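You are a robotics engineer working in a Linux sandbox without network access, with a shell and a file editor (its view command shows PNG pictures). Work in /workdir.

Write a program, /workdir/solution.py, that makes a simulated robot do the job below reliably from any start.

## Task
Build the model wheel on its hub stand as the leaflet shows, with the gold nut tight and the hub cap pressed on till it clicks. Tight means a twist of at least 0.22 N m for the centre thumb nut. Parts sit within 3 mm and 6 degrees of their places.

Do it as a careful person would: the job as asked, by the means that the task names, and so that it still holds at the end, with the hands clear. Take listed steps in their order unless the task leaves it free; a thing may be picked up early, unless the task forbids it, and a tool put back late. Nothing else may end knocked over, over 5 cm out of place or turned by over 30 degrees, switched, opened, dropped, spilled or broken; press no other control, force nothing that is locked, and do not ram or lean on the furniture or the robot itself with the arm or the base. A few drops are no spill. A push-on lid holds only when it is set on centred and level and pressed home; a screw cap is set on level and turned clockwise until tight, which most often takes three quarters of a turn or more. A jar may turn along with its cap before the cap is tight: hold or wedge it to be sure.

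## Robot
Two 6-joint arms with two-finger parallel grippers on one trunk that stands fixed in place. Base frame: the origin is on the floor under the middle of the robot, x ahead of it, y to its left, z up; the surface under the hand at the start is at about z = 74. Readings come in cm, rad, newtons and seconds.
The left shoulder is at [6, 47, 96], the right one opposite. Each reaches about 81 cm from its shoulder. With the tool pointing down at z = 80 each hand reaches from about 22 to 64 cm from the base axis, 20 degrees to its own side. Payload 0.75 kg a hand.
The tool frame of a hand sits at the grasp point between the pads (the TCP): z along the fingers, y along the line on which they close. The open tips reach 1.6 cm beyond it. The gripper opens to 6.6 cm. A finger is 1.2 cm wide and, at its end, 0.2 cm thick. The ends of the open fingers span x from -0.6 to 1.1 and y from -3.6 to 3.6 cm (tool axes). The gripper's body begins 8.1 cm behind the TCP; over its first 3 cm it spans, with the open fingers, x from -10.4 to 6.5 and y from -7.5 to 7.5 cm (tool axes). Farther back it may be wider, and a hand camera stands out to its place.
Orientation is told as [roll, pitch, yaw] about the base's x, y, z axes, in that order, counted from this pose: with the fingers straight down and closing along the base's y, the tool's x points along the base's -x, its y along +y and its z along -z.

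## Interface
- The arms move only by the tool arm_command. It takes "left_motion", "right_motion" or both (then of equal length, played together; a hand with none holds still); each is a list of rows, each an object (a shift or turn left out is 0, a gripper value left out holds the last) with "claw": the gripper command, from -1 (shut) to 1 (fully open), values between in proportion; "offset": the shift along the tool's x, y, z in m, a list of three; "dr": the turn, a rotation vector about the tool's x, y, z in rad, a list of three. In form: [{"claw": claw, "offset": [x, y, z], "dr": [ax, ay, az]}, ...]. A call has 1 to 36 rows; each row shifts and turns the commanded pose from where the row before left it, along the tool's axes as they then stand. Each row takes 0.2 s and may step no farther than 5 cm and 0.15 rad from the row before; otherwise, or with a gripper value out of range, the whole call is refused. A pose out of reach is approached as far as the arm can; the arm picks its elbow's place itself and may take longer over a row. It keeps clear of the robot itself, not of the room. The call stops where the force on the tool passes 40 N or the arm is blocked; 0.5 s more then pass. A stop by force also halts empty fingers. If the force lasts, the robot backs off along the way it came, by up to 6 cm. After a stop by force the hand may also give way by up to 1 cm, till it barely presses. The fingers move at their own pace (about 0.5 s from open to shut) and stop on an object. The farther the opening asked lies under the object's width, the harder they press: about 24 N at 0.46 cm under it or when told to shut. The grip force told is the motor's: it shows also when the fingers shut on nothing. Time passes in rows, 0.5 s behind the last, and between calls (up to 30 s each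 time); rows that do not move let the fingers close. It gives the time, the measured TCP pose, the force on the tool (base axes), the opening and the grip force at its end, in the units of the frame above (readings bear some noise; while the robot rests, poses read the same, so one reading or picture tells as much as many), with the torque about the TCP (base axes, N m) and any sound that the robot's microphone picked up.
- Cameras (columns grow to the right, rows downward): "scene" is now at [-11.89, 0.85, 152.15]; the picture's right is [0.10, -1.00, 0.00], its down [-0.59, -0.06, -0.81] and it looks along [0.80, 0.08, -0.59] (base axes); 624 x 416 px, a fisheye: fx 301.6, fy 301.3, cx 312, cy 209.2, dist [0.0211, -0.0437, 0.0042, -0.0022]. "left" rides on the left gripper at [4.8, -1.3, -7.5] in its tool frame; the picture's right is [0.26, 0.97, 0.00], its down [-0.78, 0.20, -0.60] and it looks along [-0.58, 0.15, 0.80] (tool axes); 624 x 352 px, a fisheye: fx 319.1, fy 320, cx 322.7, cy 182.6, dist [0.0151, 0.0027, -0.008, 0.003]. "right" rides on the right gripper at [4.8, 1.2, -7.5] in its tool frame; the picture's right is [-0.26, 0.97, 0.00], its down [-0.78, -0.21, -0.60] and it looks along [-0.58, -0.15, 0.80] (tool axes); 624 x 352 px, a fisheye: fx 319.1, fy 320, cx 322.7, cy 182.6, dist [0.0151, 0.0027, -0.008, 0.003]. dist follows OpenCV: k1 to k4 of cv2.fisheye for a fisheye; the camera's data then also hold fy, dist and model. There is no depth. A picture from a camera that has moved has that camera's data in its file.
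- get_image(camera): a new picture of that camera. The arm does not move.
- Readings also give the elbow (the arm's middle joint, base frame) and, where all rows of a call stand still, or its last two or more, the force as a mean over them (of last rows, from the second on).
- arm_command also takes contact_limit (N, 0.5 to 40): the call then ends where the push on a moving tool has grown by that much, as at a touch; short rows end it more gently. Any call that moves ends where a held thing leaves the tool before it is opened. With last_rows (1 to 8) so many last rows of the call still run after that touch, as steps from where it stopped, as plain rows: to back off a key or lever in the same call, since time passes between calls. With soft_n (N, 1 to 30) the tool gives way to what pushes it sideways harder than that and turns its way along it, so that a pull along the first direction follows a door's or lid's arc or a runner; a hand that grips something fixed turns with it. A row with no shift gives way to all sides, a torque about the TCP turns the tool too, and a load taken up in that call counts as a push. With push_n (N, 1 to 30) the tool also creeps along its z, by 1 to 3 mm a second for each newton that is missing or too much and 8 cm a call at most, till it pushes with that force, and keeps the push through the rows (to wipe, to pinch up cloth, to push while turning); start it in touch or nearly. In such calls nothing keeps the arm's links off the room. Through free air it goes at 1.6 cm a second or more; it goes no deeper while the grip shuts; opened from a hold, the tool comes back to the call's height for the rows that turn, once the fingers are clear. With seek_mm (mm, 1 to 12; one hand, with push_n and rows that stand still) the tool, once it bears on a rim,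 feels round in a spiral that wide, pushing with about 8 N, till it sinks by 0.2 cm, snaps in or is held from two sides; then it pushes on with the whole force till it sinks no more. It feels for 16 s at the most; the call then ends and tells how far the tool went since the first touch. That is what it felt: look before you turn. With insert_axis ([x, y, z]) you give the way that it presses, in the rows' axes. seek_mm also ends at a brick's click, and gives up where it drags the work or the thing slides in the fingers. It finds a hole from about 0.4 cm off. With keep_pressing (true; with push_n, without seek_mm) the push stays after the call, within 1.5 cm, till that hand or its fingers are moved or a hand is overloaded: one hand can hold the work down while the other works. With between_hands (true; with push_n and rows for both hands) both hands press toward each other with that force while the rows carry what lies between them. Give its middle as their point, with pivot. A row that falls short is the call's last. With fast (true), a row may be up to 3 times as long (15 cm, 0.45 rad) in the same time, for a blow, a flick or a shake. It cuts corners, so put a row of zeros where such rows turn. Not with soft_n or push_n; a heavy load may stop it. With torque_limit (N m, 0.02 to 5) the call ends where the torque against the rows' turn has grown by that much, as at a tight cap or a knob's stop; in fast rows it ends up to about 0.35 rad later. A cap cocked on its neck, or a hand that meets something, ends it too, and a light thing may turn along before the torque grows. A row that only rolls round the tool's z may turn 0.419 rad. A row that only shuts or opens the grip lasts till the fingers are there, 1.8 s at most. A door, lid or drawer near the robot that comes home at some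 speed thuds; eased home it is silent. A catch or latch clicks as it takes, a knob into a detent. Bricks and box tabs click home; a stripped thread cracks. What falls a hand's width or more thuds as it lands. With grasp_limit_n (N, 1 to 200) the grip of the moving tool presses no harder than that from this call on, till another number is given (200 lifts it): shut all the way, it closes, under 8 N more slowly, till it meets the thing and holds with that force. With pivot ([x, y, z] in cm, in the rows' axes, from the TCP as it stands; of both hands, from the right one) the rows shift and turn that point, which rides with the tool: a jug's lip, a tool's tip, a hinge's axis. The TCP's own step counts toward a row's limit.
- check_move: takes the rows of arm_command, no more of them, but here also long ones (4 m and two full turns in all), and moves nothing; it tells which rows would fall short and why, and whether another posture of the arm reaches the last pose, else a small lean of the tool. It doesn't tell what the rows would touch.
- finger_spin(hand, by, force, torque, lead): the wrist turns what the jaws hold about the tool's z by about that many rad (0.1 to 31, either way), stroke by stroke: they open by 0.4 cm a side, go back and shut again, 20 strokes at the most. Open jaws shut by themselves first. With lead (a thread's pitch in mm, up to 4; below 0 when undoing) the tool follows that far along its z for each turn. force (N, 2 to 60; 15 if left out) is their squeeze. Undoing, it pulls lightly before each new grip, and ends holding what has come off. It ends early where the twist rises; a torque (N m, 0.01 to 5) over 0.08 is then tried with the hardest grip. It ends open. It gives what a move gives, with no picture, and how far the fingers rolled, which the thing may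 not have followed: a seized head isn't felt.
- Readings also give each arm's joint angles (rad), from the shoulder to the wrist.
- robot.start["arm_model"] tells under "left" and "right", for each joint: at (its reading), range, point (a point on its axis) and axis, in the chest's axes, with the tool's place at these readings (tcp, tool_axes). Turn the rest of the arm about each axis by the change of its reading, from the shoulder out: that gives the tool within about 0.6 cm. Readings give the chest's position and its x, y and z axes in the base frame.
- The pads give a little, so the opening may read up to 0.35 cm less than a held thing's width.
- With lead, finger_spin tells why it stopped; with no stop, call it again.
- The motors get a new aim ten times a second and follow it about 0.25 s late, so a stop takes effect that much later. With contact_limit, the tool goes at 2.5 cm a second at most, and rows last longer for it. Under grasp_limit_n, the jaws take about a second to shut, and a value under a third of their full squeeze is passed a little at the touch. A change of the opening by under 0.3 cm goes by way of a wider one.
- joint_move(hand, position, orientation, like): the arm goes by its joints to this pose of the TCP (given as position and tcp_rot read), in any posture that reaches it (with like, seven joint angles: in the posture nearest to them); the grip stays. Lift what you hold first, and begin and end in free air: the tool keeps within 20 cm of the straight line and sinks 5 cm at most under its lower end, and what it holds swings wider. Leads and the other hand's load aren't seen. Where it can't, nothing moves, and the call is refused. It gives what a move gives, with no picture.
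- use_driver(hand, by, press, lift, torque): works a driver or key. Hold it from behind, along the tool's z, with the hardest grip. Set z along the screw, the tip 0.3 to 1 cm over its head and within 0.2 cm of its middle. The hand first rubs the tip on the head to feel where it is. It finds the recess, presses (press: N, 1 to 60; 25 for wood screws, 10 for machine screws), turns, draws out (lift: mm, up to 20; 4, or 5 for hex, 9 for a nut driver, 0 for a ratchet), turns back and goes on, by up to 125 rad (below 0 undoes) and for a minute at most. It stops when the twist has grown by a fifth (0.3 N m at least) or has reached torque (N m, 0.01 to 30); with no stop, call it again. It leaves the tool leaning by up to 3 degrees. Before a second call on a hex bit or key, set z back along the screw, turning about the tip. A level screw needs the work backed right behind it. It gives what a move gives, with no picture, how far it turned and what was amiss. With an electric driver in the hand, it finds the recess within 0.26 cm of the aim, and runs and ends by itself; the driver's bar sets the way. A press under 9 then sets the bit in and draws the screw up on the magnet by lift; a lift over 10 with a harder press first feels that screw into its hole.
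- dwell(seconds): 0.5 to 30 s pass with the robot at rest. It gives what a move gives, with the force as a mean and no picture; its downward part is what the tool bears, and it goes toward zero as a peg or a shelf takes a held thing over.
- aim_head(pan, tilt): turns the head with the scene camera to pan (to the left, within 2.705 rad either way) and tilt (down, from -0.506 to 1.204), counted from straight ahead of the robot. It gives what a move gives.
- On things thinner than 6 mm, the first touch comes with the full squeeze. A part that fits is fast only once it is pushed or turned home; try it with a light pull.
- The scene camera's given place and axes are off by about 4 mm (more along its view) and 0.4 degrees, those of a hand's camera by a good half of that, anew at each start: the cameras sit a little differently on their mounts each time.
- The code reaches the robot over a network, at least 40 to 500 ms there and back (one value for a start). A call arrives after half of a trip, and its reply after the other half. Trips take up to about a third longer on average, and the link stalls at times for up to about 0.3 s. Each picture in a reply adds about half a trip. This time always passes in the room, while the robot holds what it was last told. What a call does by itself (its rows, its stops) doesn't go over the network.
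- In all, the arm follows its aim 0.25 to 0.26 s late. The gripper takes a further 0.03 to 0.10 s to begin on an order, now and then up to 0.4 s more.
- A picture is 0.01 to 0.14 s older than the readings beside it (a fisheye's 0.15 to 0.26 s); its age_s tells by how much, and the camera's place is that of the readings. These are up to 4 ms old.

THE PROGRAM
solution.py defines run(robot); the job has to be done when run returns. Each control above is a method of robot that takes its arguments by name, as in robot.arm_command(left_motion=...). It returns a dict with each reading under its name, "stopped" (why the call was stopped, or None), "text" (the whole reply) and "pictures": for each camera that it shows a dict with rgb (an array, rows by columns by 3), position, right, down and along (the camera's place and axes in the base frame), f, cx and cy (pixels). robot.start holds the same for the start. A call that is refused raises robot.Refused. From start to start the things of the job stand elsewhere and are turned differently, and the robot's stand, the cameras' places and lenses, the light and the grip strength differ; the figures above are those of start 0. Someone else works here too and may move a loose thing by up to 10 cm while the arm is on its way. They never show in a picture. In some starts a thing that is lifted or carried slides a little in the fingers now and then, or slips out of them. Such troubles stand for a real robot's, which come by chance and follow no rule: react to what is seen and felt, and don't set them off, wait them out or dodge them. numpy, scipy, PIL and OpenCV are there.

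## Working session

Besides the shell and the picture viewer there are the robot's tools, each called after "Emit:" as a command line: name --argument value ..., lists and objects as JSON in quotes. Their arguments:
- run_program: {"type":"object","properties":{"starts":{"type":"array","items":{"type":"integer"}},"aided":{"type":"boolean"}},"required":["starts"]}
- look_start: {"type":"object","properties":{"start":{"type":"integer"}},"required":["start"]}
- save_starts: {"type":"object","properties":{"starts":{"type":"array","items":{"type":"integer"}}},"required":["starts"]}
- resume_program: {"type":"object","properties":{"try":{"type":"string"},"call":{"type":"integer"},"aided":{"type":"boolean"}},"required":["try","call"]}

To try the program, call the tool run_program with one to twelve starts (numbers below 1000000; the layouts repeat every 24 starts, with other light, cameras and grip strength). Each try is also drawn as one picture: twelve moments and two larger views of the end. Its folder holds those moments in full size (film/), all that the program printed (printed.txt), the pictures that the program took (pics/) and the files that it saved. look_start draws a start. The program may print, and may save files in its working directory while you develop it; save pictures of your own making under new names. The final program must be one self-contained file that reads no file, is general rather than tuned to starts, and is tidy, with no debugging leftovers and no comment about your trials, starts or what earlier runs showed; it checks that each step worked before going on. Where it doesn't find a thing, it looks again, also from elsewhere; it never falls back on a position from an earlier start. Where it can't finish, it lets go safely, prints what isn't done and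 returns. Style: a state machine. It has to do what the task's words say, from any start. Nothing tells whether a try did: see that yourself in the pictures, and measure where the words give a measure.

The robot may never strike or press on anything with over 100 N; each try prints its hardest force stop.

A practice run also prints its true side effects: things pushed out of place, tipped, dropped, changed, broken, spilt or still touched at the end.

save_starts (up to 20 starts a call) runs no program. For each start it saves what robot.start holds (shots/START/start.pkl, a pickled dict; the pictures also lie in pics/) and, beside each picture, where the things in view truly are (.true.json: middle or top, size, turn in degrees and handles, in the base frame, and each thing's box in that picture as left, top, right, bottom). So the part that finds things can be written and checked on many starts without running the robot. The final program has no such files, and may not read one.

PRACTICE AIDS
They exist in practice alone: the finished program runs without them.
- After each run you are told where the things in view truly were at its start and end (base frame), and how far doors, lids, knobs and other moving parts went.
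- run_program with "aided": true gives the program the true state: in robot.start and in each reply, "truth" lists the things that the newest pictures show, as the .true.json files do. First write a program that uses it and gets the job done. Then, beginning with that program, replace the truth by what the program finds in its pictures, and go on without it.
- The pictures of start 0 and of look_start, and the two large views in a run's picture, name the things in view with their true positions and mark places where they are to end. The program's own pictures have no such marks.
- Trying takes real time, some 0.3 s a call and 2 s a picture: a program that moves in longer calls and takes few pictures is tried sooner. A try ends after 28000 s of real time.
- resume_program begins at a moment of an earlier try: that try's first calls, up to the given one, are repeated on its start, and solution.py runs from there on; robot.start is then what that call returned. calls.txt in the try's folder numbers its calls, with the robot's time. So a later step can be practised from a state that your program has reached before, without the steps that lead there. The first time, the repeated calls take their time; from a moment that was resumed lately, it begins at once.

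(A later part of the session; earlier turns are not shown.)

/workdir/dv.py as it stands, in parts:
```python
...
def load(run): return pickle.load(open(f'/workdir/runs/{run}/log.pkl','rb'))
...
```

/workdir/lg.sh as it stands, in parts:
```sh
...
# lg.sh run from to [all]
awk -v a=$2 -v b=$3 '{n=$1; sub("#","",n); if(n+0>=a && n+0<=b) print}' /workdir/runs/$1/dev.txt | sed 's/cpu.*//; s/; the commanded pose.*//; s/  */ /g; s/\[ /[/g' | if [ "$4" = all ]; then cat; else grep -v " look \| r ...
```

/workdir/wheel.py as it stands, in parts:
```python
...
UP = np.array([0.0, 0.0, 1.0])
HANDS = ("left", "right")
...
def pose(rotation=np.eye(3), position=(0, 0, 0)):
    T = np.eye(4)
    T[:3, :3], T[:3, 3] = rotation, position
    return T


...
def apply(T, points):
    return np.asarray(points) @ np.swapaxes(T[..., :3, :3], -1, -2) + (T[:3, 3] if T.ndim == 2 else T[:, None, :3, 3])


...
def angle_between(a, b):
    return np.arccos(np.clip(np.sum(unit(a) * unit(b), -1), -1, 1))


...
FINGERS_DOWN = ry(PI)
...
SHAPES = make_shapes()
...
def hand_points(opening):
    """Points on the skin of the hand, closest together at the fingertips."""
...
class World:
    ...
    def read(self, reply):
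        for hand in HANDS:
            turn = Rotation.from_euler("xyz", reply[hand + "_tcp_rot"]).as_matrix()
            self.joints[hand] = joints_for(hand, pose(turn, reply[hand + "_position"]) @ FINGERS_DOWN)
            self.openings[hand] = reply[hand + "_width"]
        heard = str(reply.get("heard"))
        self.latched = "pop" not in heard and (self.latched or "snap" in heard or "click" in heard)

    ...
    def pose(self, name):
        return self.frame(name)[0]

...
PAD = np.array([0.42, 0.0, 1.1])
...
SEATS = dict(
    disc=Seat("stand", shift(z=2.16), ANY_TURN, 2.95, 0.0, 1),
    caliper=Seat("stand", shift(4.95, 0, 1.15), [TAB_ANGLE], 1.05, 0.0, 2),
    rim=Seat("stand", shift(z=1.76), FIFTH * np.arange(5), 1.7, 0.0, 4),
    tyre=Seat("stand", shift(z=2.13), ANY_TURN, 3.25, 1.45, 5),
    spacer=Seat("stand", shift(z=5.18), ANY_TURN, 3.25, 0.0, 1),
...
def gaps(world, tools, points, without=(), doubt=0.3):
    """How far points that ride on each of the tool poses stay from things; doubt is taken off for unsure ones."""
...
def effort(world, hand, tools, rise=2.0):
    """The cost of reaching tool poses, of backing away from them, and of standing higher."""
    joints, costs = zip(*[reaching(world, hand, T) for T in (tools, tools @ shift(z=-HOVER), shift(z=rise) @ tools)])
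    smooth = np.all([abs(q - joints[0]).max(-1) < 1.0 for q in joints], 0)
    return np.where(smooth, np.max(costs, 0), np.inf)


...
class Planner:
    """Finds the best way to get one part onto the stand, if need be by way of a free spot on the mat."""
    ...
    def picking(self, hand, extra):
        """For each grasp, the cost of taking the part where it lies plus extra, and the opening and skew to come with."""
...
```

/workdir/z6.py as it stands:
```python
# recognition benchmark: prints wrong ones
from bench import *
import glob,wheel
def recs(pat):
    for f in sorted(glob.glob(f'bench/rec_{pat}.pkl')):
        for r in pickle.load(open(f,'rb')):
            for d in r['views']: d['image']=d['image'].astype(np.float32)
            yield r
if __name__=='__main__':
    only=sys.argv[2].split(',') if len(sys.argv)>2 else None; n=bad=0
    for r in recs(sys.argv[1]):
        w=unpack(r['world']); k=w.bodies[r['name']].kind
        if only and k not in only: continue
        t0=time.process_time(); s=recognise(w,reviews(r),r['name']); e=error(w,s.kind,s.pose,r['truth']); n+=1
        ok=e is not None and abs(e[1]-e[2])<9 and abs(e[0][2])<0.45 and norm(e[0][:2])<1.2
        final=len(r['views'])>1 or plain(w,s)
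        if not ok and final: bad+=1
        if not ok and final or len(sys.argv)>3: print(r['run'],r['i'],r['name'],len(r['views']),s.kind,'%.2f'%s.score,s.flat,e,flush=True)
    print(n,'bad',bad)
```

```bash
cd /workdir && cat dv.py | head -80; cat w10.py; cat z9.py | head -40
```

```text
import os
os.environ.setdefault('OPENBLAS_NUM_THREADS','1')
import pickle, time, sys
from wheel import *
np.set_printoptions(precision=2,suppress=True,linewidth=200)
KIND={'brake disc':'disc','brake caliper':'caliper','wheel rim':'rim','model tyre':'tyre','spacer collar':'spacer','spoke insert':'insert','centre thumb nut':'nut','hub cap':'cap','hub stand':'stand','wheel board':'mat'}
def load(run): return pickle.load(open(f'/workdir/runs/{run}/log.pkl','rb'))
def truth_poses(truth):
    out={};k=0
    for t in truth:
        if t['name'] not in KIND: continue
        kind=name=KIND[t['name']]
        if kind=='insert': name=f'insert{k}'; k+=1
        out[name]=(kind,shift(*t['centre'])@rz(np.radians(t['yaw']+(90 if kind=='mat' else 0)))@shift(z=-t['size'][2]/2),t['tilt'])
    return out
def overlay(view,solids,sc=2,flip=True,text=None):
    im=cv2.resize(view.image[:,:,::-1].astype(np.uint8),None,fx=sc,fy=sc,interpolation=cv2.INTER_CUBIC)
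    c,_=cv2.findContours(cv2.resize(view.covered,None,fx=sc,fy=sc),cv2.RETR_LIST,cv2.CHAIN_APPROX_NONE); cv2.drawContours(im,c,-1,(255,0,255),1)
    for k,(sh,T) in enumerate(solids):
        m=Marks(view,sh,T,[s for j,s in enumerate(solids) if j!=k])
        if not len(m): continue
        for p,s in zip((m.pixels+.5)*sc-.5,m.scan(3).support()): cv2.circle(im,(int(p[0]*16),int(p[1]*16)),12,(0,255,255) if s>0.4 else (0,0,255),-1,shift=4)
    if flip and view.camera!='scene': im=im[::-1,::-1].copy()
    if text: cv2.putText(im,text,(5,18),0,0.6,(0,255,255),2)
    return im
def sheet(ims,cols,name='a'):
    ims=list(ims); H=max(i.shape[0] for i in ims); W=max(i.shape[1] for i in ims); ims=[cv2.copyMakeBorder(i,0,H-i.shape[0],0,W-i.shape[1],0) for i in ims]
    while len(ims)%cols: ims.append(ims[0]*0)
    cv2.imwrite(f'/workdir/v/{name}.png',np.vstack([np.hstack(ims[k:k+cols]) for k in range(0,len(ims),cols)]))
def merged(*truths):
    out=[]
    for tr in truths:
        for t in tr:
            if 'centre' in t and not any(o['name']==t['name'] and (t['name']!='spoke insert' or norm(np.subtract(o['centre'],t['centre']))<1.2) for o in out): out.append(t)
    return out
def noted(run):
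    L=load(run); out={}
    for i,c,P,white,_,tool,op,B in pickle.load(open(f'/workdir/runs/{run}/notes.pkl','rb')):
        v=View(c,L[i][2]['pictures'][c],white); v.pose=P
        if tool is not None: v.cover_fingers(tool,op)
        v.B=B; v.tool=tool; v.truth=L[i][2].get('truth'); out[i]=v
    return out
def show(run,ids,sc=1.5,cols=2,marks=True,name='a'):
    V=noted(run); sheet([overlay(V[i],[(SHAPES[k],T) for k,T,_,_ in V[i].B.values()] if marks else [],sc,text=str(i)) for i in ids],cols,name)
def crop(v,solids,point,half=80,sc=3,text=None,gamma=0.7):
    img=v.image; v.image=np.clip((img/255)**gamma*255,0,255); vv=v.image; v.image=img
    im=cv2.resize(vv[:,:,::-1].astype(np.uint8),None,fx=sc,fy=sc,interpolation=cv2.INTER_CUBIC)
    for k,(sh,T) in enumerate(solids):
        m=Marks(v,sh,T,[s for j,s in enumerate(solids) if j!=k],spacing=5)
        if not len(m): continue
        for p,s in zip((m.pixels+.5)*sc-.5,m.scan(3).support()): cv2.circle(im,(int(p[0]*16),int(p[1]*16)),14,(0,255,0) if s>0.4 else (0,0,255),-1,shift=4)
    c=((v.pixels(point)+.5)*sc).astype(int); H=half*sc; im=cv2.copyMakeBorder(im,H,H,H,H,0); c=np.clip(c,0,v.size*sc); im=im[c[1]:c[1]+2*H,c[0]:c[0]+2*H]
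    if v.camera!='scene': im=im[::-1,::-1].copy()
    if text: cv2.putText(im,text,(5,18),0,0.6,(0,255,255),2)
    return im
def plot(x,y,c=None,size=(330,330),text=''):
    im=np.full((size[1],size[0],3),255,np.uint8); x,y=np.asarray(x,float),np.asarray(y,float)
    (x0,x1),(y0,y1)=np.percentile(x,[0.3,99.7]),np.percentile(y,[0.3,99.7]); fx=lambda v:int(10+(v-x0)/(x1-x0+1e-9)*(size[0]-20)); fy=lambda v:int(size[1]-10-(v-y0)/(y1-y0+1e-9)*(size[1]-40))
    cv2.line(im,(fx(0),0),(fx(0),size[1]),(200,200,200)); cv2.line(im,(0,fy(0)),(size[0],fy(0)),(200,200,200))
    for k in range(len(x)): cv2.circle(im,(fx(x[k]),fy(y[k])),1,(0,0,0) if c is None else [(255,0,0),(0,0,255),(0,160,0),(0,160,200)][int(c[k])],-1)
    cv2.putText(im,'%s x %.3g..%.3g y %.3g..%.3g'%(text,x0,x1,y0,y1),(3,14),0,0.42,(0,0,0),1); cv2.rectangle(im,(0,0),size,(0,0,0)); return im
from dv import *
run=sys.argv[1]; V=noted(run); ims=[]; raw=[]
for a in sys.argv[2:]:
    i,n=a.split(':'); v=V[int(i)]; k,T,_,_=v.B[n]; p=apply(T,SHAPES[k].middle); half=int(np.clip(v.focal[0]*5/norm(p-v.eye),40,120)); sc=max(1,round(160/half))
    r=lambda im:cv2.resize(im,(320,320),interpolation=cv2.INTER_AREA)
    ims.append(r(crop(v,[(SHAPES[k],T)],p,half,sc+1,i))); raw.append(r(crop(v,[],p,half,sc+1,i)))
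sheet(raw+ims,len(ims))
from z6 import *
# stand turn
for r in recs('01*'):
    if r['name']!='stand' or len(r['views'])<2: continue
    w=unpack(r['world']); V=reviews(r); s=recognise(w,V,'stand'); y0=np.degrees(np.arctan2(s.pose[1,0],s.pose[0,0]))+90
    w.put('stand','stand',s.pose,sigmas([0.003,0.003,0.012],[0.25,0.25,0.02]),'mat').sure=True; w.track(V[-1],'stand'); T=w.pose('stand')
    print(r['run'][-2:],'%.2f %.1f %.1f'%(s.score,y0,np.degrees(np.arctan2(T[1,0],T[0,0]))+90),end=' | ')
print()
for run,ids in(('012_start43',(149,152,158,190)),('012_start36',(35,38,44)),('012_start40',(130,133,139))):
    for r in records(run,'look'):
        if r['i'] in ids:
            w=unpack(r['world']); v=w.view(r['hand'],r['picture']); t=time.process_time()
            w.track_doubting(v,([STAND_SLID] if r['built'] else [])+[Doubt(r['name'],r['doubt'],r['frame'],PIVOTS)]); b=w.bodies[r['name']]
            print(run,r['i'],'seen %.2f'%b.seen,error(w,b.kind,w.pose(r['name']),r['truth']),'%.1f'%(time.process_time()-t))
for run,n in(('012_start39','caliper 5'),('012_start43','nut 13')):
    for call,name,blob in pickle.load(open(f'runs/{run}/states.pkl','rb')):
        d=pickle.loads(blob)
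        if name!='prepare' or d['name']!=n or sum(d['setbacks'].values())>5: continue
        w=d['world']; w.mishaps={h:[] for h in HANDS}
        for b in w.bodies.values(): b.shape=SHAPES[b.kind]
        if w.bodies[n].parent!='mat' or angle_between(w.pose(n)[:3,2],UP)<0.3: continue
        for lee in (0,0.15):
            P=Planner(w,n,SEATS[w.bodies[n].kind].turns,lee); p=P.best()
            if np.isfinite(p.cost): break
        print(run,call,lee,p.cost,p.hand,p.final,p.skew,[int(np.isfinite(P.picking(h,0)[0]).sum()) for h in HANDS], p.grasp is not None and (apply(p.grasp,PAD),np.degrees(angle_between(p.target[:3,2],UP))))
```

```bash
cd /workdir && for s in 48 49 50 51 52 53 55 56 57 58 59; do echo "== $s: strokes $(grep -c ' take_nut ' runs/014_start$s/dev.txt)"; grep -E " screw |twist|tighten |accept nut|fit nut" runs/014_start$s/dev.txt | sed 's/cpu.*//' | awk '/twist/{printf "%s(%s,%s) ", $4,$6,$8; next}{print substr($0,1,70)}'; done
```

```text
== 48: strokes 20
180 320 fit nut 6  
184 328 screw nut 6 left pitch 8 8.18..5.68 
328 628 screw nut 6 right pitch 8 3.73..1.32 
350 673 screw nut 6 left pitch 8 7.28..5.97 
0.143(6.944,3.29) 0.211(6.852,3.29) 0.280(6.765,3.29) 0.350(6.730,3.29) 378 707 tighten nut 6 w 4.69 h 0.12 turn 6.74 
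378 707 accept nut 6 nut [41.41  0.28 82.09] seen 0.55 shown 143 tilt 
== 49: strokes 16
162 319 fit nut 6  
166 328 screw nut 6 left pitch 8 8.33..5.48 
287 641 screw nut 6 left pitch 8 7.55..6.25 
0.304(7.468,3.33) 0.353(7.438,3.33) 304 665 tighten nut 6 w 4.73 h 0.06 turn 7.46 
304 665 accept nut 6 nut [41.42  0.53 82.02] seen 0.76 shown 141 tilt 
== 50: strokes 20
169 354 fit nut 6  
174 369 screw nut 6 left pitch 8 8.23..5.63 
322 722 screw nut 6 left pitch 8 7.58..6.28 
0.140(7.216,3.29) 0.220(7.125,3.29) 0.252(7.047,3.29) 0.369(6.996,3.29) 352 768 tighten nut 6 w 4.70 h 0.05 turn 7.00 
352 768 accept nut 6 nut [41.67  0.56 81.98] seen 0.78 shown 140 tilt 
== 51: strokes 12
216 386 fit nut 6  
221 400 screw nut 6 right pitch 0 10.65..6.15 
230 419 screw nut 6 right pitch 0 10.28..5.88 
310 646 screw nut 6 right pitch 0 8.73..7.43 
0.196(8.217,3.29) 0.312(8.135,3.29) 328 666 tighten nut 6 w 4.69 h 0.02 turn 8.15 
328 666 accept nut 6 nut [46.34 -9.59 81.96] seen 0.84 shown 136 tilt 
== 52: strokes 16
224 391 fit nut 6  
229 404 screw nut 6 right pitch 8 3.73..1.02 
352 678 screw nut 6 right pitch 8 9.30..8.00 
0.154(9.223,3.30) 0.223(9.134,3.30) 0.299(9.065,3.30) 0.344(9.031,3.30) 379 709 tighten nut 6 w 4.71 h 0.07 turn 9.05 
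379 709 accept nut 6 nut [46.72 -5.21 82.02] seen 0.66 shown 139 tilt 
== 53: strokes 16
181 294 fit nut 6  
185 302 screw nut 6 left pitch 8 8.38..5.48 
299 560 screw nut 6 left pitch 8 7.55..6.25 
0.262(7.234,3.31) 0.324(7.176,3.34) 317 582 tighten nut 6 w 4.71 h 0.04 turn 7.19 
317 582 accept nut 6 nut [41.17  0.64 81.96] seen 0.70 shown 141 tilt 
== 55: strokes 20
220 371 fit nut 6  
224 378 screw nut 6 left pitch 23 8.07..5.88 
372 690 screw nut 6 left pitch 15 7.63..6.33 
0.124(7.425,3.29) 0.197(7.339,3.29) 0.321(7.252,3.31) 396 718 tighten nut 6 w 4.71 h 0.05 turn 7.27 
396 718 accept nut 6 nut [46.55  0.4  82.  ] seen 0.71 shown 144 tilt 
== 56: strokes 20
182 349 fit nut 6  
187 363 screw nut 6 left pitch 8 8.12..5.68 
336 712 screw nut 6 left pitch 8 7.55..6.25 
0.151(6.962,3.32) 0.192(6.871,3.32) 0.292(6.783,3.32) 0.298(6.737,3.34) 0.288(6.702,3.34) 0.272(6.657,3.36) 376 768 tighten nut 6 w 4.75 h 0.08 turn 6.66 
376 768 accept nut 6 nut [41.52  0.13 82.02] seen 0.69 shown 136 tilt 
== 57: strokes 19
225 371 fit nut 6  
229 378 screw nut 6 right pitch 8 3.67..1.07 
374 669 screw nut 6 right pitch 8 9.30..8.00 
0.194(8.947,3.29) 0.321(8.864,3.30) 391 688 tighten nut 6 w 4.70 h 0.04 turn 8.87 
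391 688 accept nut 6 nut [46.75 -4.99 82.  ] seen 0.70 shown 142 tilt 
== 58: strokes 16
191 349 fit nut 6  
195 357 screw nut 6 right pitch 8 3.73..0.98 
322 659 screw nut 6 right pitch 8 3.00..1.70 
0.240(2.844,3.29) 0.340(2.783,3.30) 342 685 tighten nut 6 w 4.70 h -0.04 turn 2.79 
342 685 accept nut 6 nut [47.42 -4.73 81.91] seen 0.77 shown 140 tilt 
== 59: strokes 25
197 373 fit nut 14  
202 387 screw nut 14 right pitch 8 9.82..7.42 
350 734 screw nut 14 right pitch 8 9.28..7.97 
0.209(9.204,3.33) 0.227(9.110,3.37) 370 761 tighten nut 14 w 4.76 h 0.02 turn 9.11 
371 763 screw nut 14 right pitch 8 3.00..1.70 
0.197(2.836,3.37) 0.181(2.733,3.40) 391 791 tighten nut 14 w 4.69 h 0.03 turn 2.74 
392 794 screw nut 14 right pitch 8 3.00..1.70 
0.187(2.791,3.37) 0.155(2.690,3.40) 409 817 tighten nut 14 w 4.69 h 0.04 turn 2.69 
410 819 screw nut 14 right pitch 8 3.00..1.70 
0.125(2.740,3.37) 0.068(2.630,3.40) 427 842 tighten nut 14 w 4.69 h 0.02 turn 2.63 
428 845 screw nut 14 right pitch 8 3.00..1.70 
0.113(2.634,3.40) 0.065(2.524,3.37) -0.001(2.415,3.33) 0.220(2.347,3.33) 0.247(2.268,3.33) 0.220(2.189,3.37) 0.183(2.121,3.40) 0.126(2.045,3.40) 0.115(1.965,3.40) 0.053(1.893,3.37) 0.072(1.823,3.33) 0.176(1.773,3.33) 495 937 tighten nut 14 w 4.73 h 0.04 turn 1.77 
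496 940 screw nut 14 right pitch 8 3.02..1.73 
0.321(2.790,3.33) 510 959 tighten nut 14 w 4.73 h 0.04 turn 2.81 
510 959 accept nut 14 nut [47.3 -4.2 82. ] seen 0.64 shown 132 tilt 0/
```

```bash
cd /workdir && cat > q1.py <<'E'
from dv import *
import re
for run in sys.argv[1:]:
    L=load(run); txt=open(f'runs/{run}/dev.txt').read()
    tw={int(m[1]):(float(m[2]),float(m[3])) for m in re.finditer(r'^(\d+) \d+ +twist (\S+) turn (\S+)',txt,re.M)}
    a,b=min(tw)-22,max(tw)+8; print(run); last=None
    for i in range(a,b):
        n,k,r=L[i][:3]
        if r.get('truth') and n=='get_image':
            t={x['name']:x for x in r['truth']}
            nut=t.get('centre thumb nut'); rim=t.get('wheel rim'); st=t.get('hub stand')
            if nut: print('  ',i,'nut',nut['yaw'],nut['centre'],'rim',rim and rim['yaw'],'stand',st and st['yaw'])
        if i in tw:
            h=[x for x in HANDS if x+'_motion' in L[i-4][1]][0]
            F=np.mean([L[j][2][h+'_force'] for j in range(i-3,i+1)],0); M=np.mean([L[j][2][h+'_wrist_torque'] for j in range(i-3,i+1)],0)
            print('     ',i,'tw %.3f turn %.1f'%(tw[i][0],np.degrees(tw[i][1])),'w',r[h+'_width'],'ff',r[h+'_finger_force'],'F',F,'M',M)
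E
python q1.py 014_start59 014_start56 014_start48 014_start49
```

```text
014_start59
   343 nut 21.0 [46.9, -4.4, 81.9] rim -160.0 stand -90.0
   351 nut 6.0 [47.0, -4.3, 81.9] rim -160.0 stand -90.0
      361 tw 0.209 turn 527.4 w 3.33 ff 21.9 F [9.67 9.68 0.07] M [-0.12  0.19  0.23]
      366 tw 0.227 turn 522.0 w 3.37 ff 21.5 F [10.75 11.05 -1.07] M [-0.12  0.1   0.24]
   370 nut 3.0 [47.0, -4.3, 81.9] rim -161.0 stand -90.0
   372 nut 3.0 [47.0, -4.3, 81.9] rim -161.0 stand -90.0
      382 tw 0.197 turn 162.5 w 3.37 ff 22.0 F [7.2  7.08 6.12] M [-0.18  0.09  0.21]
      387 tw 0.181 turn 156.6 w 3.4 ff 21.8 F [6.65 6.97 3.88] M [-0.16  0.11  0.19]
   391 nut 0.0 [47.0, -4.3, 81.9] rim -162.0 stand -91.0
   393 nut 0.0 [47.0, -4.3, 81.9] rim -162.0 stand -91.0
      400 tw 0.187 turn 159.9 w 3.37 ff 22.0 F [5.27 4.55 6.47] M [-0.2   0.15  0.2 ]
      405 tw 0.155 turn 154.1 w 3.4 ff 21.9 F [7.88 7.63 4.5 ] M [-0.15  0.18  0.17]
   409 nut -1.0 [47.0, -4.3, 81.9] rim -162.0 stand -91.0
   411 nut -1.0 [47.0, -4.3, 81.9] rim -162.0 stand -91.0
      418 tw 0.125 turn 157.0 w 3.37 ff 22.2 F [5.02 4.65 6.18] M [-0.22  0.21  0.15]
      423 tw 0.068 turn 150.7 w 3.4 ff 21.5 F [4.42 5.1  4.97] M [-0.2   0.24  0.09]
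   427 nut -1.0 [47.1, -4.3, 81.9] rim -162.0 stand -91.0
   429 nut -1.0 [47.1, -4.3, 81.9] rim -162.0 stand -91.0
      436 tw 0.113 turn 150.9 w 3.4 ff 22.0 F [6.33 6.32 6.12] M [-0.15  0.22  0.13]
      441 tw 0.065 turn 144.6 w 3.37 ff 21.7 F [5.15 4.5  5.1 ] M [-0.14  0.17  0.08]
      446 tw -0.001 turn 138.4 w 3.33 ff 20.9 F [4.65 5.1  5.67] M [-0.09  0.27  0.02]
      451 tw 0.220 turn 134.5 w 3.33 ff 20.8 F [2.3  2.15 4.4 ] M [-0.21  0.1   0.22]
      456 tw 0.247 turn 129.9 w 3.33 ff 20.7 F [-4.   -4.1   2.62] M [ 0.1  -0.14  0.24]
      461 tw 0.220 turn 125.4 w 3.37 ff 21.7 F [-7.93 -8.38  1.23] M [ 0.08 -0.22  0.21]
      466 tw 0.183 turn 121.5 w 3.4 ff 22.6 F [-7.47 -8.68  2.38] M [ 0.11 -0.15  0.18]
      471 tw 0.126 turn 117.2 w 3.4 ff 22.3 F [-6.67 -7.2   2.88] M [ 0.06 -0.1   0.12]
      476 tw 0.115 turn 112.6 w 3.4 ff 22.3 F [-2.98 -3.12  4.12] M [-0.12 -0.    0.1 ]
      481 tw 0.053 turn 108.5 w 3.37 ff 21.1 F [-8.25 -8.7   1.73] M [-0.01 -0.23  0.04]
      486 tw 0.072 turn 104.5 w 3.33 ff 20.6 F [-7.55 -8.47  2.15] M [ 0.27 -0.02  0.1 ]
      491 tw 0.176 turn 101.6 w 3.33 ff 20.8 F [ -9.15 -10.6    0.17] M [ 0.24 -0.22  0.19]
   495 nut -5.0 [47.1, -4.3, 81.9] rim -164.0 stand -91.0
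   497 nut -5.0 [47.1, -4.3, 81.9] rim -164.0 stand -91.0
      506 tw 0.321 turn 159.9 w 3.33 ff 22.1 F [ 9.18  8.67 -0.15] M [-0.12  0.11  0.33]
   510 nut -6.0 [47.1, -4.3, 81.9] rim -164.0 stand -91.0
   512 nut -6.0 [47.1, -4.3, 81.9] rim -164.0 stand -91.0
014_start56
   328 nut 11.0 [41.6, 0.4, 82.0] rim -160.0 stand -90.0
   337 nut -32.0 [41.6, 0.4, 81.9] rim -160.0 stand -90.0
      347 tw 0.151 turn 398.9 w 3.32 ff 26.1 F [-5.78  7.    1.02] M [-0.1  -0.15  0.15]
      352 tw 0.192 turn 393.7 w 3.32 ff 26.0 F [-7.63  8.85  0.3 ] M [-0.08 -0.18  0.2 ]
      357 tw 0.292 turn 388.6 w 3.32 ff 25.5 F [-7.75  9.12  0.68] M [-0.09 -0.09  0.29]
      362 tw 0.298 turn 386.0 w 3.34 ff 25.9 F [-7.65  9.3   1.23] M [-0.11  0.04  0.29]
      367 tw 0.288 turn 384.0 w 3.34 ff 26.0 F [ 0. -1.  3.] M [0.1  0.17 0.28]
      372 tw 0.272 turn 381.4 w 3.36 ff 25.9 F [-1.12  0.2   1.35] M [0.04 0.06 0.27]
   376 nut -48.0 [41.6, 0.4, 81.9] rim -163.0 stand -91.0
   378 nut -48.0 [41.6, 0.4, 81.9] rim -163.0 stand -91.0
014_start48
   339 nut -90.0 [41.6, 0.4, 82.0] rim 125.0 stand -90.0
   351 nut 175.0 [41.6, 0.4, 81.9] rim 126.0 stand -90.0
      359 tw 0.143 turn 397.9 w 3.29 ff 32.3 F [-2.08  2.67  3.12] M [-0.08  0.1   0.13]
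      364 tw 0.211 turn 392.6 w 3.29 ff 32.4 F [-7.93  9.58  1.88] M [-0.16 -0.13  0.22]
      369 tw 0.280 turn 387.6 w 3.29 ff 31.8 F [-2.62  3.15  5.4 ] M [0.12 0.24 0.25]
      374 tw 0.350 turn 385.6 w 3.29 ff 32.3 F [-2.95  3.4   5.35] M [0.14 0.29 0.32]
   378 nut 160.0 [41.6, 0.4, 81.9] rim 124.0 stand -91.0
   380 nut 160.0 [41.6, 0.4, 81.9] rim 124.0 stand -91.0
014_start49
   273 nut 90.0 [41.6, 0.4, 82.1] rim -89.0 stand -90.0
   280 nut -60.0 [41.6, 0.4, 82.0] rim -89.0 stand -90.0
   288 nut -154.0 [41.6, 0.4, 81.9] rim -89.0 stand -90.0
      295 tw 0.304 turn 427.9 w 3.33 ff 23.0 F [ 2.9  -4.65  7.57] M [0.12 0.2  0.3 ]
      300 tw 0.353 turn 426.2 w 3.33 ff 22.7 F [-3.68  5.8   3.15] M [-0.24 -0.03  0.33]
   304 nut -157.0 [41.6, 0.4, 81.9] rim -91.0 stand -90.0
   306 nut -157.0 [41.6, 0.4, 81.9] rim -91.0 stand -90.0
```

```bash
cd /workdir; cat > q2.py <<'E'
from dv import *
import re, glob
rows=[]
for run in sorted(glob.glob('runs/014_*')+glob.glob('runs/012_*')):
    run=run[5:]
    L=load(run); txt=open(f'runs/{run}/dev.txt').read()
    tw={int(m[1]):(float(m[2]),float(m[3])) for m in re.finditer(r'^(\d+) \d+ +twist (\S+) turn (\S+)',txt,re.M)}
    for i in tw:
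        h=[x for x in HANDS if x+'_motion' in L[i-4][1]][0]; v=[];t=[];w=[]
        for j in range(i-4,i+1):
            r=L[j][2]; T=pose(Rotation.from_euler('xyz',r[h+'_tcp_rot']).as_matrix())@FINGERS_DOWN
            v.append(np.dot(r[h+'_wrist_torque'],T[:3,2])/T[2,2]); t.append(r['time_s']); w.append(r[h+'_joint angles'][-1])
        rows.append(v+list(np.array(t)-t[0])+list(np.array(w)-w[0]))
    if not tw: continue
    i=[j for j in range(len(L)) if L[j][1] and L[j][1].get('torque_limit') and 'torque' in str(L[j][2]['stopped'])]
    for j in i:
        r=L[j][2]; h=[x for x in HANDS if x+'_motion' in L[j][1]][0]; T=pose(Rotation.from_euler('xyz',r[h+'_tcp_rot']).as_matrix())@FINGERS_DOWN
        print(run,j,'stop torque %.2f'%(np.dot(r[h+'_wrist_torque'],T[:3,2])/T[2,2]),r[h+'_width'],r[h+'_finger_force'],'first',list(tw.values())[0][0],r['stopped'][:30])
R=np.array(rows); print(len(R),R.mean(0).round(3).tolist(),R[:,:5].std(0), np.std(R[:,:5]-R[:,:5].mean(1,keepdims=True),0))
E
python q2.py; python q1.py 014_start54 | grep nut
```

```text
012_start36 401 stop torque -0.19 3.29 33.1 first 0.164 stopped in row 4 (right hand):
012_start37 273 stop torque -0.24 3.3 29.3 first 0.211 stopped in row 14 (left hand):
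012_start38 286 stop torque -0.23 3.3 23.5 first 0.197 stopped in row 14 (left hand):
012_start40 330 stop torque -0.05 3.3 31.8 first 0.013 stopped in row 3 (left hand): 
012_start40 449 stop torque -0.18 3.32 31.7 first 0.013 stopped in row 12 (left hand):
012_start41 319 stop torque -0.27 3.3 28.0 first 0.267 stopped in row 3 (right hand):
012_start42 278 stop torque -0.06 3.3 33.0 first 0.165 stopped in row 4 (left hand): 
012_start42 366 stop torque -0.14 3.3 33.1 first 0.165 stopped in row 8 (left hand): 
012_start44 397 stop torque -0.15 3.3 32.9 first 0.129 stopped in row 5 (right hand):
012_start45 412 stop torque -0.12 3.31 24.9 first 0.352 stopped in row 7 (left hand): 
012_start46 526 stop torque -0.04 3.33 33.6 first 0.383 stopped in row 17 (right hand)
012_start47 322 stop torque -0.08 3.29 33.2 first 0.144 stopped in row 2 (left hand): 
014_start48 345 stop torque -0.21 3.29 31.9 first 0.143 stopped in row 15 (right hand)
014_start49 283 stop torque -0.05 3.33 23.0 first 0.304 stopped in row 16 (left hand):
014_start50 318 stop torque -0.16 3.29 33.1 first 0.14 stopped in row 5 (left hand): 
014_start51 244 stop torque -0.08 3.29 32.6 first 0.196 stopped in row 5 (right hand):
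014_start51 306 stop torque -0.22 3.3 33.1 first 0.196 stopped in row 33 (right hand)
014_start52 348 stop torque -0.14 3.3 33.0 first 0.154 stopped in row 11 (right hand)
014_start53 295 stop torque -0.22 3.31 25.2 first 0.262 stopped in row 12 (left hand):
014_start54 368 stop torque -0.08 3.31 24.8 first 0.15 stopped in row 15 (left hand):
014_start55 368 stop torque -0.09 3.29 31.6 first 0.124 stopped in row 5 (left hand): 
014_start56 332 stop torque -0.17 3.32 25.7 first 0.151 stopped in row 8 (left hand): 
014_start57 370 stop torque -0.33 3.29 33.3 first 0.194 stopped in row 19 (right hand)
014_start58 318 stop torque -0.35 3.29 33.4 first 0.24 stopped in row 16 (right hand)
014_start59 346 stop torque -0.21 3.3 21.9 first 0.209 stopped in row 4 (right hand):
160 [0.256, 0.219, 0.193, 0.178, 0.162, 0.0, 1.226, 2.445, 3.669, 4.892, 0.0, -0.001, -0.002, -0.002, -0.003] [0.16 0.13 0.12 0.11 0.1 ] [0.04 0.02 0.02 0.03 0.04]
   364 nut -173.0 [51.5, 0.6, 82.0] rim 54.0 stand -89.0
   373 nut 99.0 [51.5, 0.6, 81.9] rim 54.0 stand -89.0
   402 nut 90.0 [51.5, 0.6, 81.9] rim 54.0 stand -89.0
   404 nut 90.0 [51.5, 0.6, 81.9] rim 54.0 stand -89.0
   425 nut 89.0 [51.5, 0.6, 81.9] rim 53.0 stand -90.0
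   427 nut 89.0 [51.5, 0.6, 81.9] rim 53.0 stand -90.0
   488 nut 79.0 [51.5, 0.6, 81.9] rim 52.0 stand -90.0
   490 nut 79.0 [51.5, 0.6, 81.9] rim 52.0 stand -90.0
   512 nut 78.0 [51.5, 0.7, 81.9] rim 52.0 stand -90.0
   514 nut 78.0 [51.5, 0.7, 81.9] rim 52.0 stand -90.0
   580 nut 73.0 [50.9, 1.1, 81.9] rim 47.0 stand -94.0
   582 nut 73.0 [50.9, 1.1, 81.9] rim 47.0 stand -94.0
   603 nut 72.0 [50.9, 1.1, 81.9] rim 47.0 stand -94.0
   605 nut 72.0 [50.9, 1.1, 81.9] rim 47.0 stand -94.0
   671 nut 56.0 [50.5, 1.7, 81.9] rim 41.0 stand -99.0
   673 nut 56.0 [50.5, 1.7, 81.9] rim 41.0 stand -99.0
   694 nut 56.0 [50.5, 1.6, 81.9] rim 41.0 stand -99.0
   696 nut 56.0 [50.5, 1.6, 81.9] rim 41.0 stand -99.0
   727 nut 55.0 [50.4, 1.7, 81.9] rim 40.0 stand -101.0
   729 nut 55.0 [50.4, 1.7, 81.9] rim 40.0 stand -101.0
```

```bash
cd /workdir && cat > q3.py <<'E'
from dv import *
import re, glob
for run in sorted(glob.glob('runs/014_*')+glob.glob('runs/012_*')):
    run=run[5:]
    L=load(run); txt=open(f'runs/{run}/dev.txt').read()
    tw={int(m[1]):(float(m[2]),float(m[3])) for m in re.finditer(r'^(\d+) \d+ +twist (\S+) turn (\S+)',txt,re.M)}
    if not tw: continue
    rel=[int(m[1]) for m in re.finditer(r'^(\d+) \d+ release nut',txt,re.M)] or [int(m[1]) for m in re.finditer(r'^(\d+) \d+ screw nut',txt,re.M)][:1]
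    seq=[]; sy=-90
    for i in range(rel[-1],max(tw)+8):
        n,k,r=L[i][:3]
        if r.get('truth') and n=='get_image':
            t={x['name']:x for x in r['truth']}; nut=t.get('centre thumb nut'); st=t.get('hub stand'); sy=st['yaw'] if st else sy
            if nut: seq.append((i,nut['yaw']-sy,nut['centre'][2]))
    a=np.array([s[1] for s in seq]); d=(-np.diff(a)+20)%360-20; tot=np.r_[0,np.cumsum(d)]
    out=''; done=set()
    for k,(i,_,z) in enumerate(seq):
        js=[j for j in tw if j<i and j not in done]; done|=set(js)
        pk=[]
        for j in js:
            h=[x for x in HANDS if x+'_motion' in L[j-4][1]][0]; r=L[j-4][2]; T=pose(Rotation.from_euler('xyz',r[h+'_tcp_rot']).as_matrix())@FINGERS_DOWN
            pk.append(np.dot(r[h+'_wrist_torque'],T[:3,2])/T[2,2])
        if js: out+=' [%.2f/%.2f] %d'%(max(tw[j][0] for j in js),max(pk),tot[k])
        elif not done and k+1<len(seq) and seq[k+1][0]>min(tw): out+=' %d'%tot[k]
    print(run,seq[0][2],out)
E
python q3.py
```

```text
012_start36 83.0  2178 [0.33/0.45] 2195
012_start37 83.0  2169 [0.34/0.50] 2182
012_start38 83.0  2181 [0.34/0.45] 2195
012_start40 83.0  1347 [0.05/0.07] 1410 [0.45/0.59] 2197
012_start41 83.0  2173 [0.33/0.45] 2181
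012_start42 83.0  2162 [0.34/0.47] 2176
012_start44 83.0  2176 [0.33/0.43] 2191
012_start45 83.0  2189 [0.35/0.44] 2190
012_start46 83.0  2196 [0.38/0.53] 2198
012_start47 83.0  2162 [0.34/0.46] 2179
014_start48 83.0  2164 [0.35/0.49] 2178
014_start49 83.0  2179 [0.35/0.53] 2182
014_start50 83.0  2191 [0.37/0.55] 2206
014_start51 83.0  2166 [0.31/0.45] 2175
014_start52 83.0  2164 [0.34/0.53] 2178
014_start53 83.0  2177 [0.32/0.45] 2179
014_start54 83.0  2168 [0.22/0.23] 2177 [0.15/0.19] 2177 [0.17/0.25] 2187 [0.26/0.31] 2188 [0.28/0.37] 2189 [0.27/0.34] 2190 [0.26/0.30] 2201 [0.19/0.21] 2201 [0.31/0.37] 2200
014_start55 83.0  2166 [0.32/0.47] 2179
014_start56 83.0  2223 [0.30/0.50] 2238
014_start57 83.0  2169 [0.32/0.46] 2177
014_start58 83.0  2189 [0.34/0.51] 2195
014_start59 83.0  2170 [0.23/0.32] 2173 [0.20/0.30] 2175 [0.19/0.23] 2176 [0.12/0.12] 2176 [0.25/0.37] 2180 [0.32/0.40] 2181
```

```bash
cd /workdir && python w10.py 014_start59 "658:insert 11" "660:insert 11" "662:insert 11" "670:insert 11" && cat > q4.py <<'E'
from dv import *
def world_at(run,call,state='prepare'):
    for c,name,blob in pickle.load(open(f'runs/{run}/states.pkl','rb')):
        if c==call and name==state:
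            d=pickle.loads(blob); w=d['world']; w.mishaps={h:[] for h in HANDS}
            for b in w.bodies.values(): b.shape=SHAPES[b.kind]
            return d,w,d['name']
if __name__=='__main__':
  for call in (658,666,674):
    d,w,n=world_at('014_start59',call); T=w.pose(n); print(T, w.pose('mat')[:3,3], apply(T,SHAPES['insert'].corners)[:,2].min())
    P=Planner(w,n,SEATS['insert'].turns,0.15); G=P.grasps; tools=T@G.tools; h='right'
    ok=tools[:,2,2]<-0.45; e=effort(w,h,tools); print(ok.sum(),(ok&np.isfinite(e)).sum())
    i=np.nonzero(ok&np.isfinite(e))[0]
    c=P.picking(h,0)[0]; print('pickable',np.isfinite(c).sum())
    for k in i[:60:2] if call==658 else []:
        pts=hand_points(G.widths[k]+0.9); g=gaps(w,tools[k][None],pts)[0]; j=g.argmin()
        print(G.widths[k],apply(G.tools[k],PAD),'pitch %.0f tilt %.0f'%(np.degrees(angle_between(G.tools[k][:3,2],-UP)),np.degrees(angle_between(tools[k][:3,2],-UP))),'e %.1f c %.1f gap %.2f'%(e[k],c[k],g[j]),apply(tools[k],pts[j]))
E
python q4.py
```

```text
[[  0.02  -1.     0.    52.66]
 [ -0.62  -0.01  -0.79 -47.56]
 [  0.79   0.01  -0.62  75.84]
 [  0.     0.     0.     1.  ]] [48.73 -4.29 74.  ] 74.14850891467705
134 92
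pickable 0
0.6 [0.15 0.   1.38] pitch 180 tilt 52 e 0.1 c inf gap -2.98 [ 54.78 -34.8   72.21]
0.6 [0.15 0.   1.38] pitch 98 tilt 31 e 0.2 c inf gap -0.37 [ 54.17 -48.34  76.25]
0.6 [0.15 0.   1.38] pitch 112 tilt 16 e 0.1 c inf gap -0.25 [ 53.95 -48.09  75.59]
0.6 [0.15 0.   1.38] pitch 128 tilt 1 e 0.1 c inf gap -0.22 [ 53.95 -47.98  75.41]
0.6 [0.15 0.   1.38] pitch 142 tilt 15 e 0.1 c inf gap -0.22 [ 54.4  -48.25  76.37]
0.6 [0.15 0.   1.38] pitch 158 tilt 30 e 0.1 c inf gap -0.28 [ 51.16 -47.56  75.38]
0.6 [0.15 0.   1.38] pitch 172 tilt 45 e 0.1 c inf gap -1.14 [ 54.8  -34.55  74.05]
0.6 [0.15 0.   1.38] pitch 173 tilt 45 e 0.2 c inf gap -0.34 [ 51.16 -47.67  75.19]
0.6 [0.15 0.   1.38] pitch 158 tilt 30 e 0.2 c inf gap -0.36 [ 51.8  -47.73  75.47]
0.6 [0.15 0.   1.38] pitch 142 tilt 15 e 0.1 c inf gap -0.30 [ 51.81 -47.85  75.72]
0.6 [0.15 0.   1.38] pitch 128 tilt 1 e 0.1 c inf gap -0.32 [ 53.53 -48.02  75.91]
0.6 [0.15 0.   1.38] pitch 112 tilt 16 e 0.1 c inf gap -0.41 [ 51.82 -48.28  76.09]
0.6 [0.15 0.   1.38] pitch 172 tilt 60 e 0.3 c inf gap -0.83 [ 54.94 -37.73  74.37]
0.6 [0.15 0.   1.6 ] pitch 173 tilt 60 e 0.1 c inf gap -3.71 [ 54.76 -35.47  70.29]
0.6 [0.15 0.   1.6 ] pitch 105 tilt 23 e 0.2 c inf gap -0.31 [ 54.17 -48.37  76.05]
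0.6 [0.15 0.   1.6 ] pitch 120 tilt 8 e 0.1 c inf gap -0.40 [ 51.81 -48.13  75.91]
0.6 [0.15 0.   1.6 ] pitch 135 tilt 7 e 0.1 c inf gap -0.38 [ 51.17 -47.92  75.68]
0.6 [0.15 0.   1.6 ] pitch 150 tilt 22 e 0.1 c inf gap -0.38 [ 54.15 -47.74  75.36]
0.6 [0.15 0.   1.6 ] pitch 165 tilt 37 e 0.1 c inf gap -0.25 [ 54.39 -47.97  75.95]
0.6 [0.15 0.   1.6 ] pitch 180 tilt 52 e 0.2 c inf gap -0.24 [ 54.37 -47.3   75.12]
0.6 [0.15 0.   1.6 ] pitch 165 tilt 37 e 0.2 c inf gap -0.32 [ 51.76 -48.22  76.16]
0.6 [0.15 0.   1.6 ] pitch 150 tilt 22 e 0.1 c inf gap -0.32 [ 51.77 -48.55  76.3 ]
0.6 [0.15 0.   1.6 ] pitch 135 tilt 7 e 0.1 c inf gap -0.31 [ 51.17 -48.1   75.71]
0.6 [0.15 0.   1.6 ] pitch 120 tilt 8 e 0.1 c inf gap -0.26 [ 51.18 -48.32  75.89]
0.6 [0.15 0.   1.6 ] pitch 105 tilt 23 e 0.1 c inf gap -0.13 [ 51.18 -48.57  76.02]
2.85 [0.   0.   0.55] pitch 180 tilt 52 e 0.1 c inf gap -0.76 [ 54.16 -43.83  74.43]
2.85 [0.   0.   0.55] pitch 165 tilt 54 e 0.1 c inf gap -1.05 [ 54.78 -44.21  74.12]
2.85 [0.   0.   0.55] pitch 158 tilt 55 e 0.2 c inf gap -0.93 [ 50.11 -43.6   74.27]
2.85 [0.   0.   0.55] pitch 172 tilt 52 e 0.1 c inf gap -0.85 [ 53.66 -44.4   74.35]
2.85 [0.   0.   0.55] pitch 173 tilt 52 e 0.2 c inf gap -0.85 [ 50.72 -44.04  74.34]
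[[ -0.    -1.     0.02  52.79]
 [ -0.62  -0.01  -0.79 -47.62]
 [  0.79  -0.01  -0.62  75.45]
 [  0.     0.     0.     1.  ]] [48.73 -4.3  74.  ] 73.76229385351263
134 92
pickable 0
[[ -0.01  -1.     0.02  52.83]
 [ -0.63  -0.01  -0.78 -47.57]
 [  0.78  -0.02  -0.63  75.43]
 [  0.     0.     0.     1.  ]] [48.73 -4.29 74.  ] 73.71701083002388
140 91
pickable 0
```

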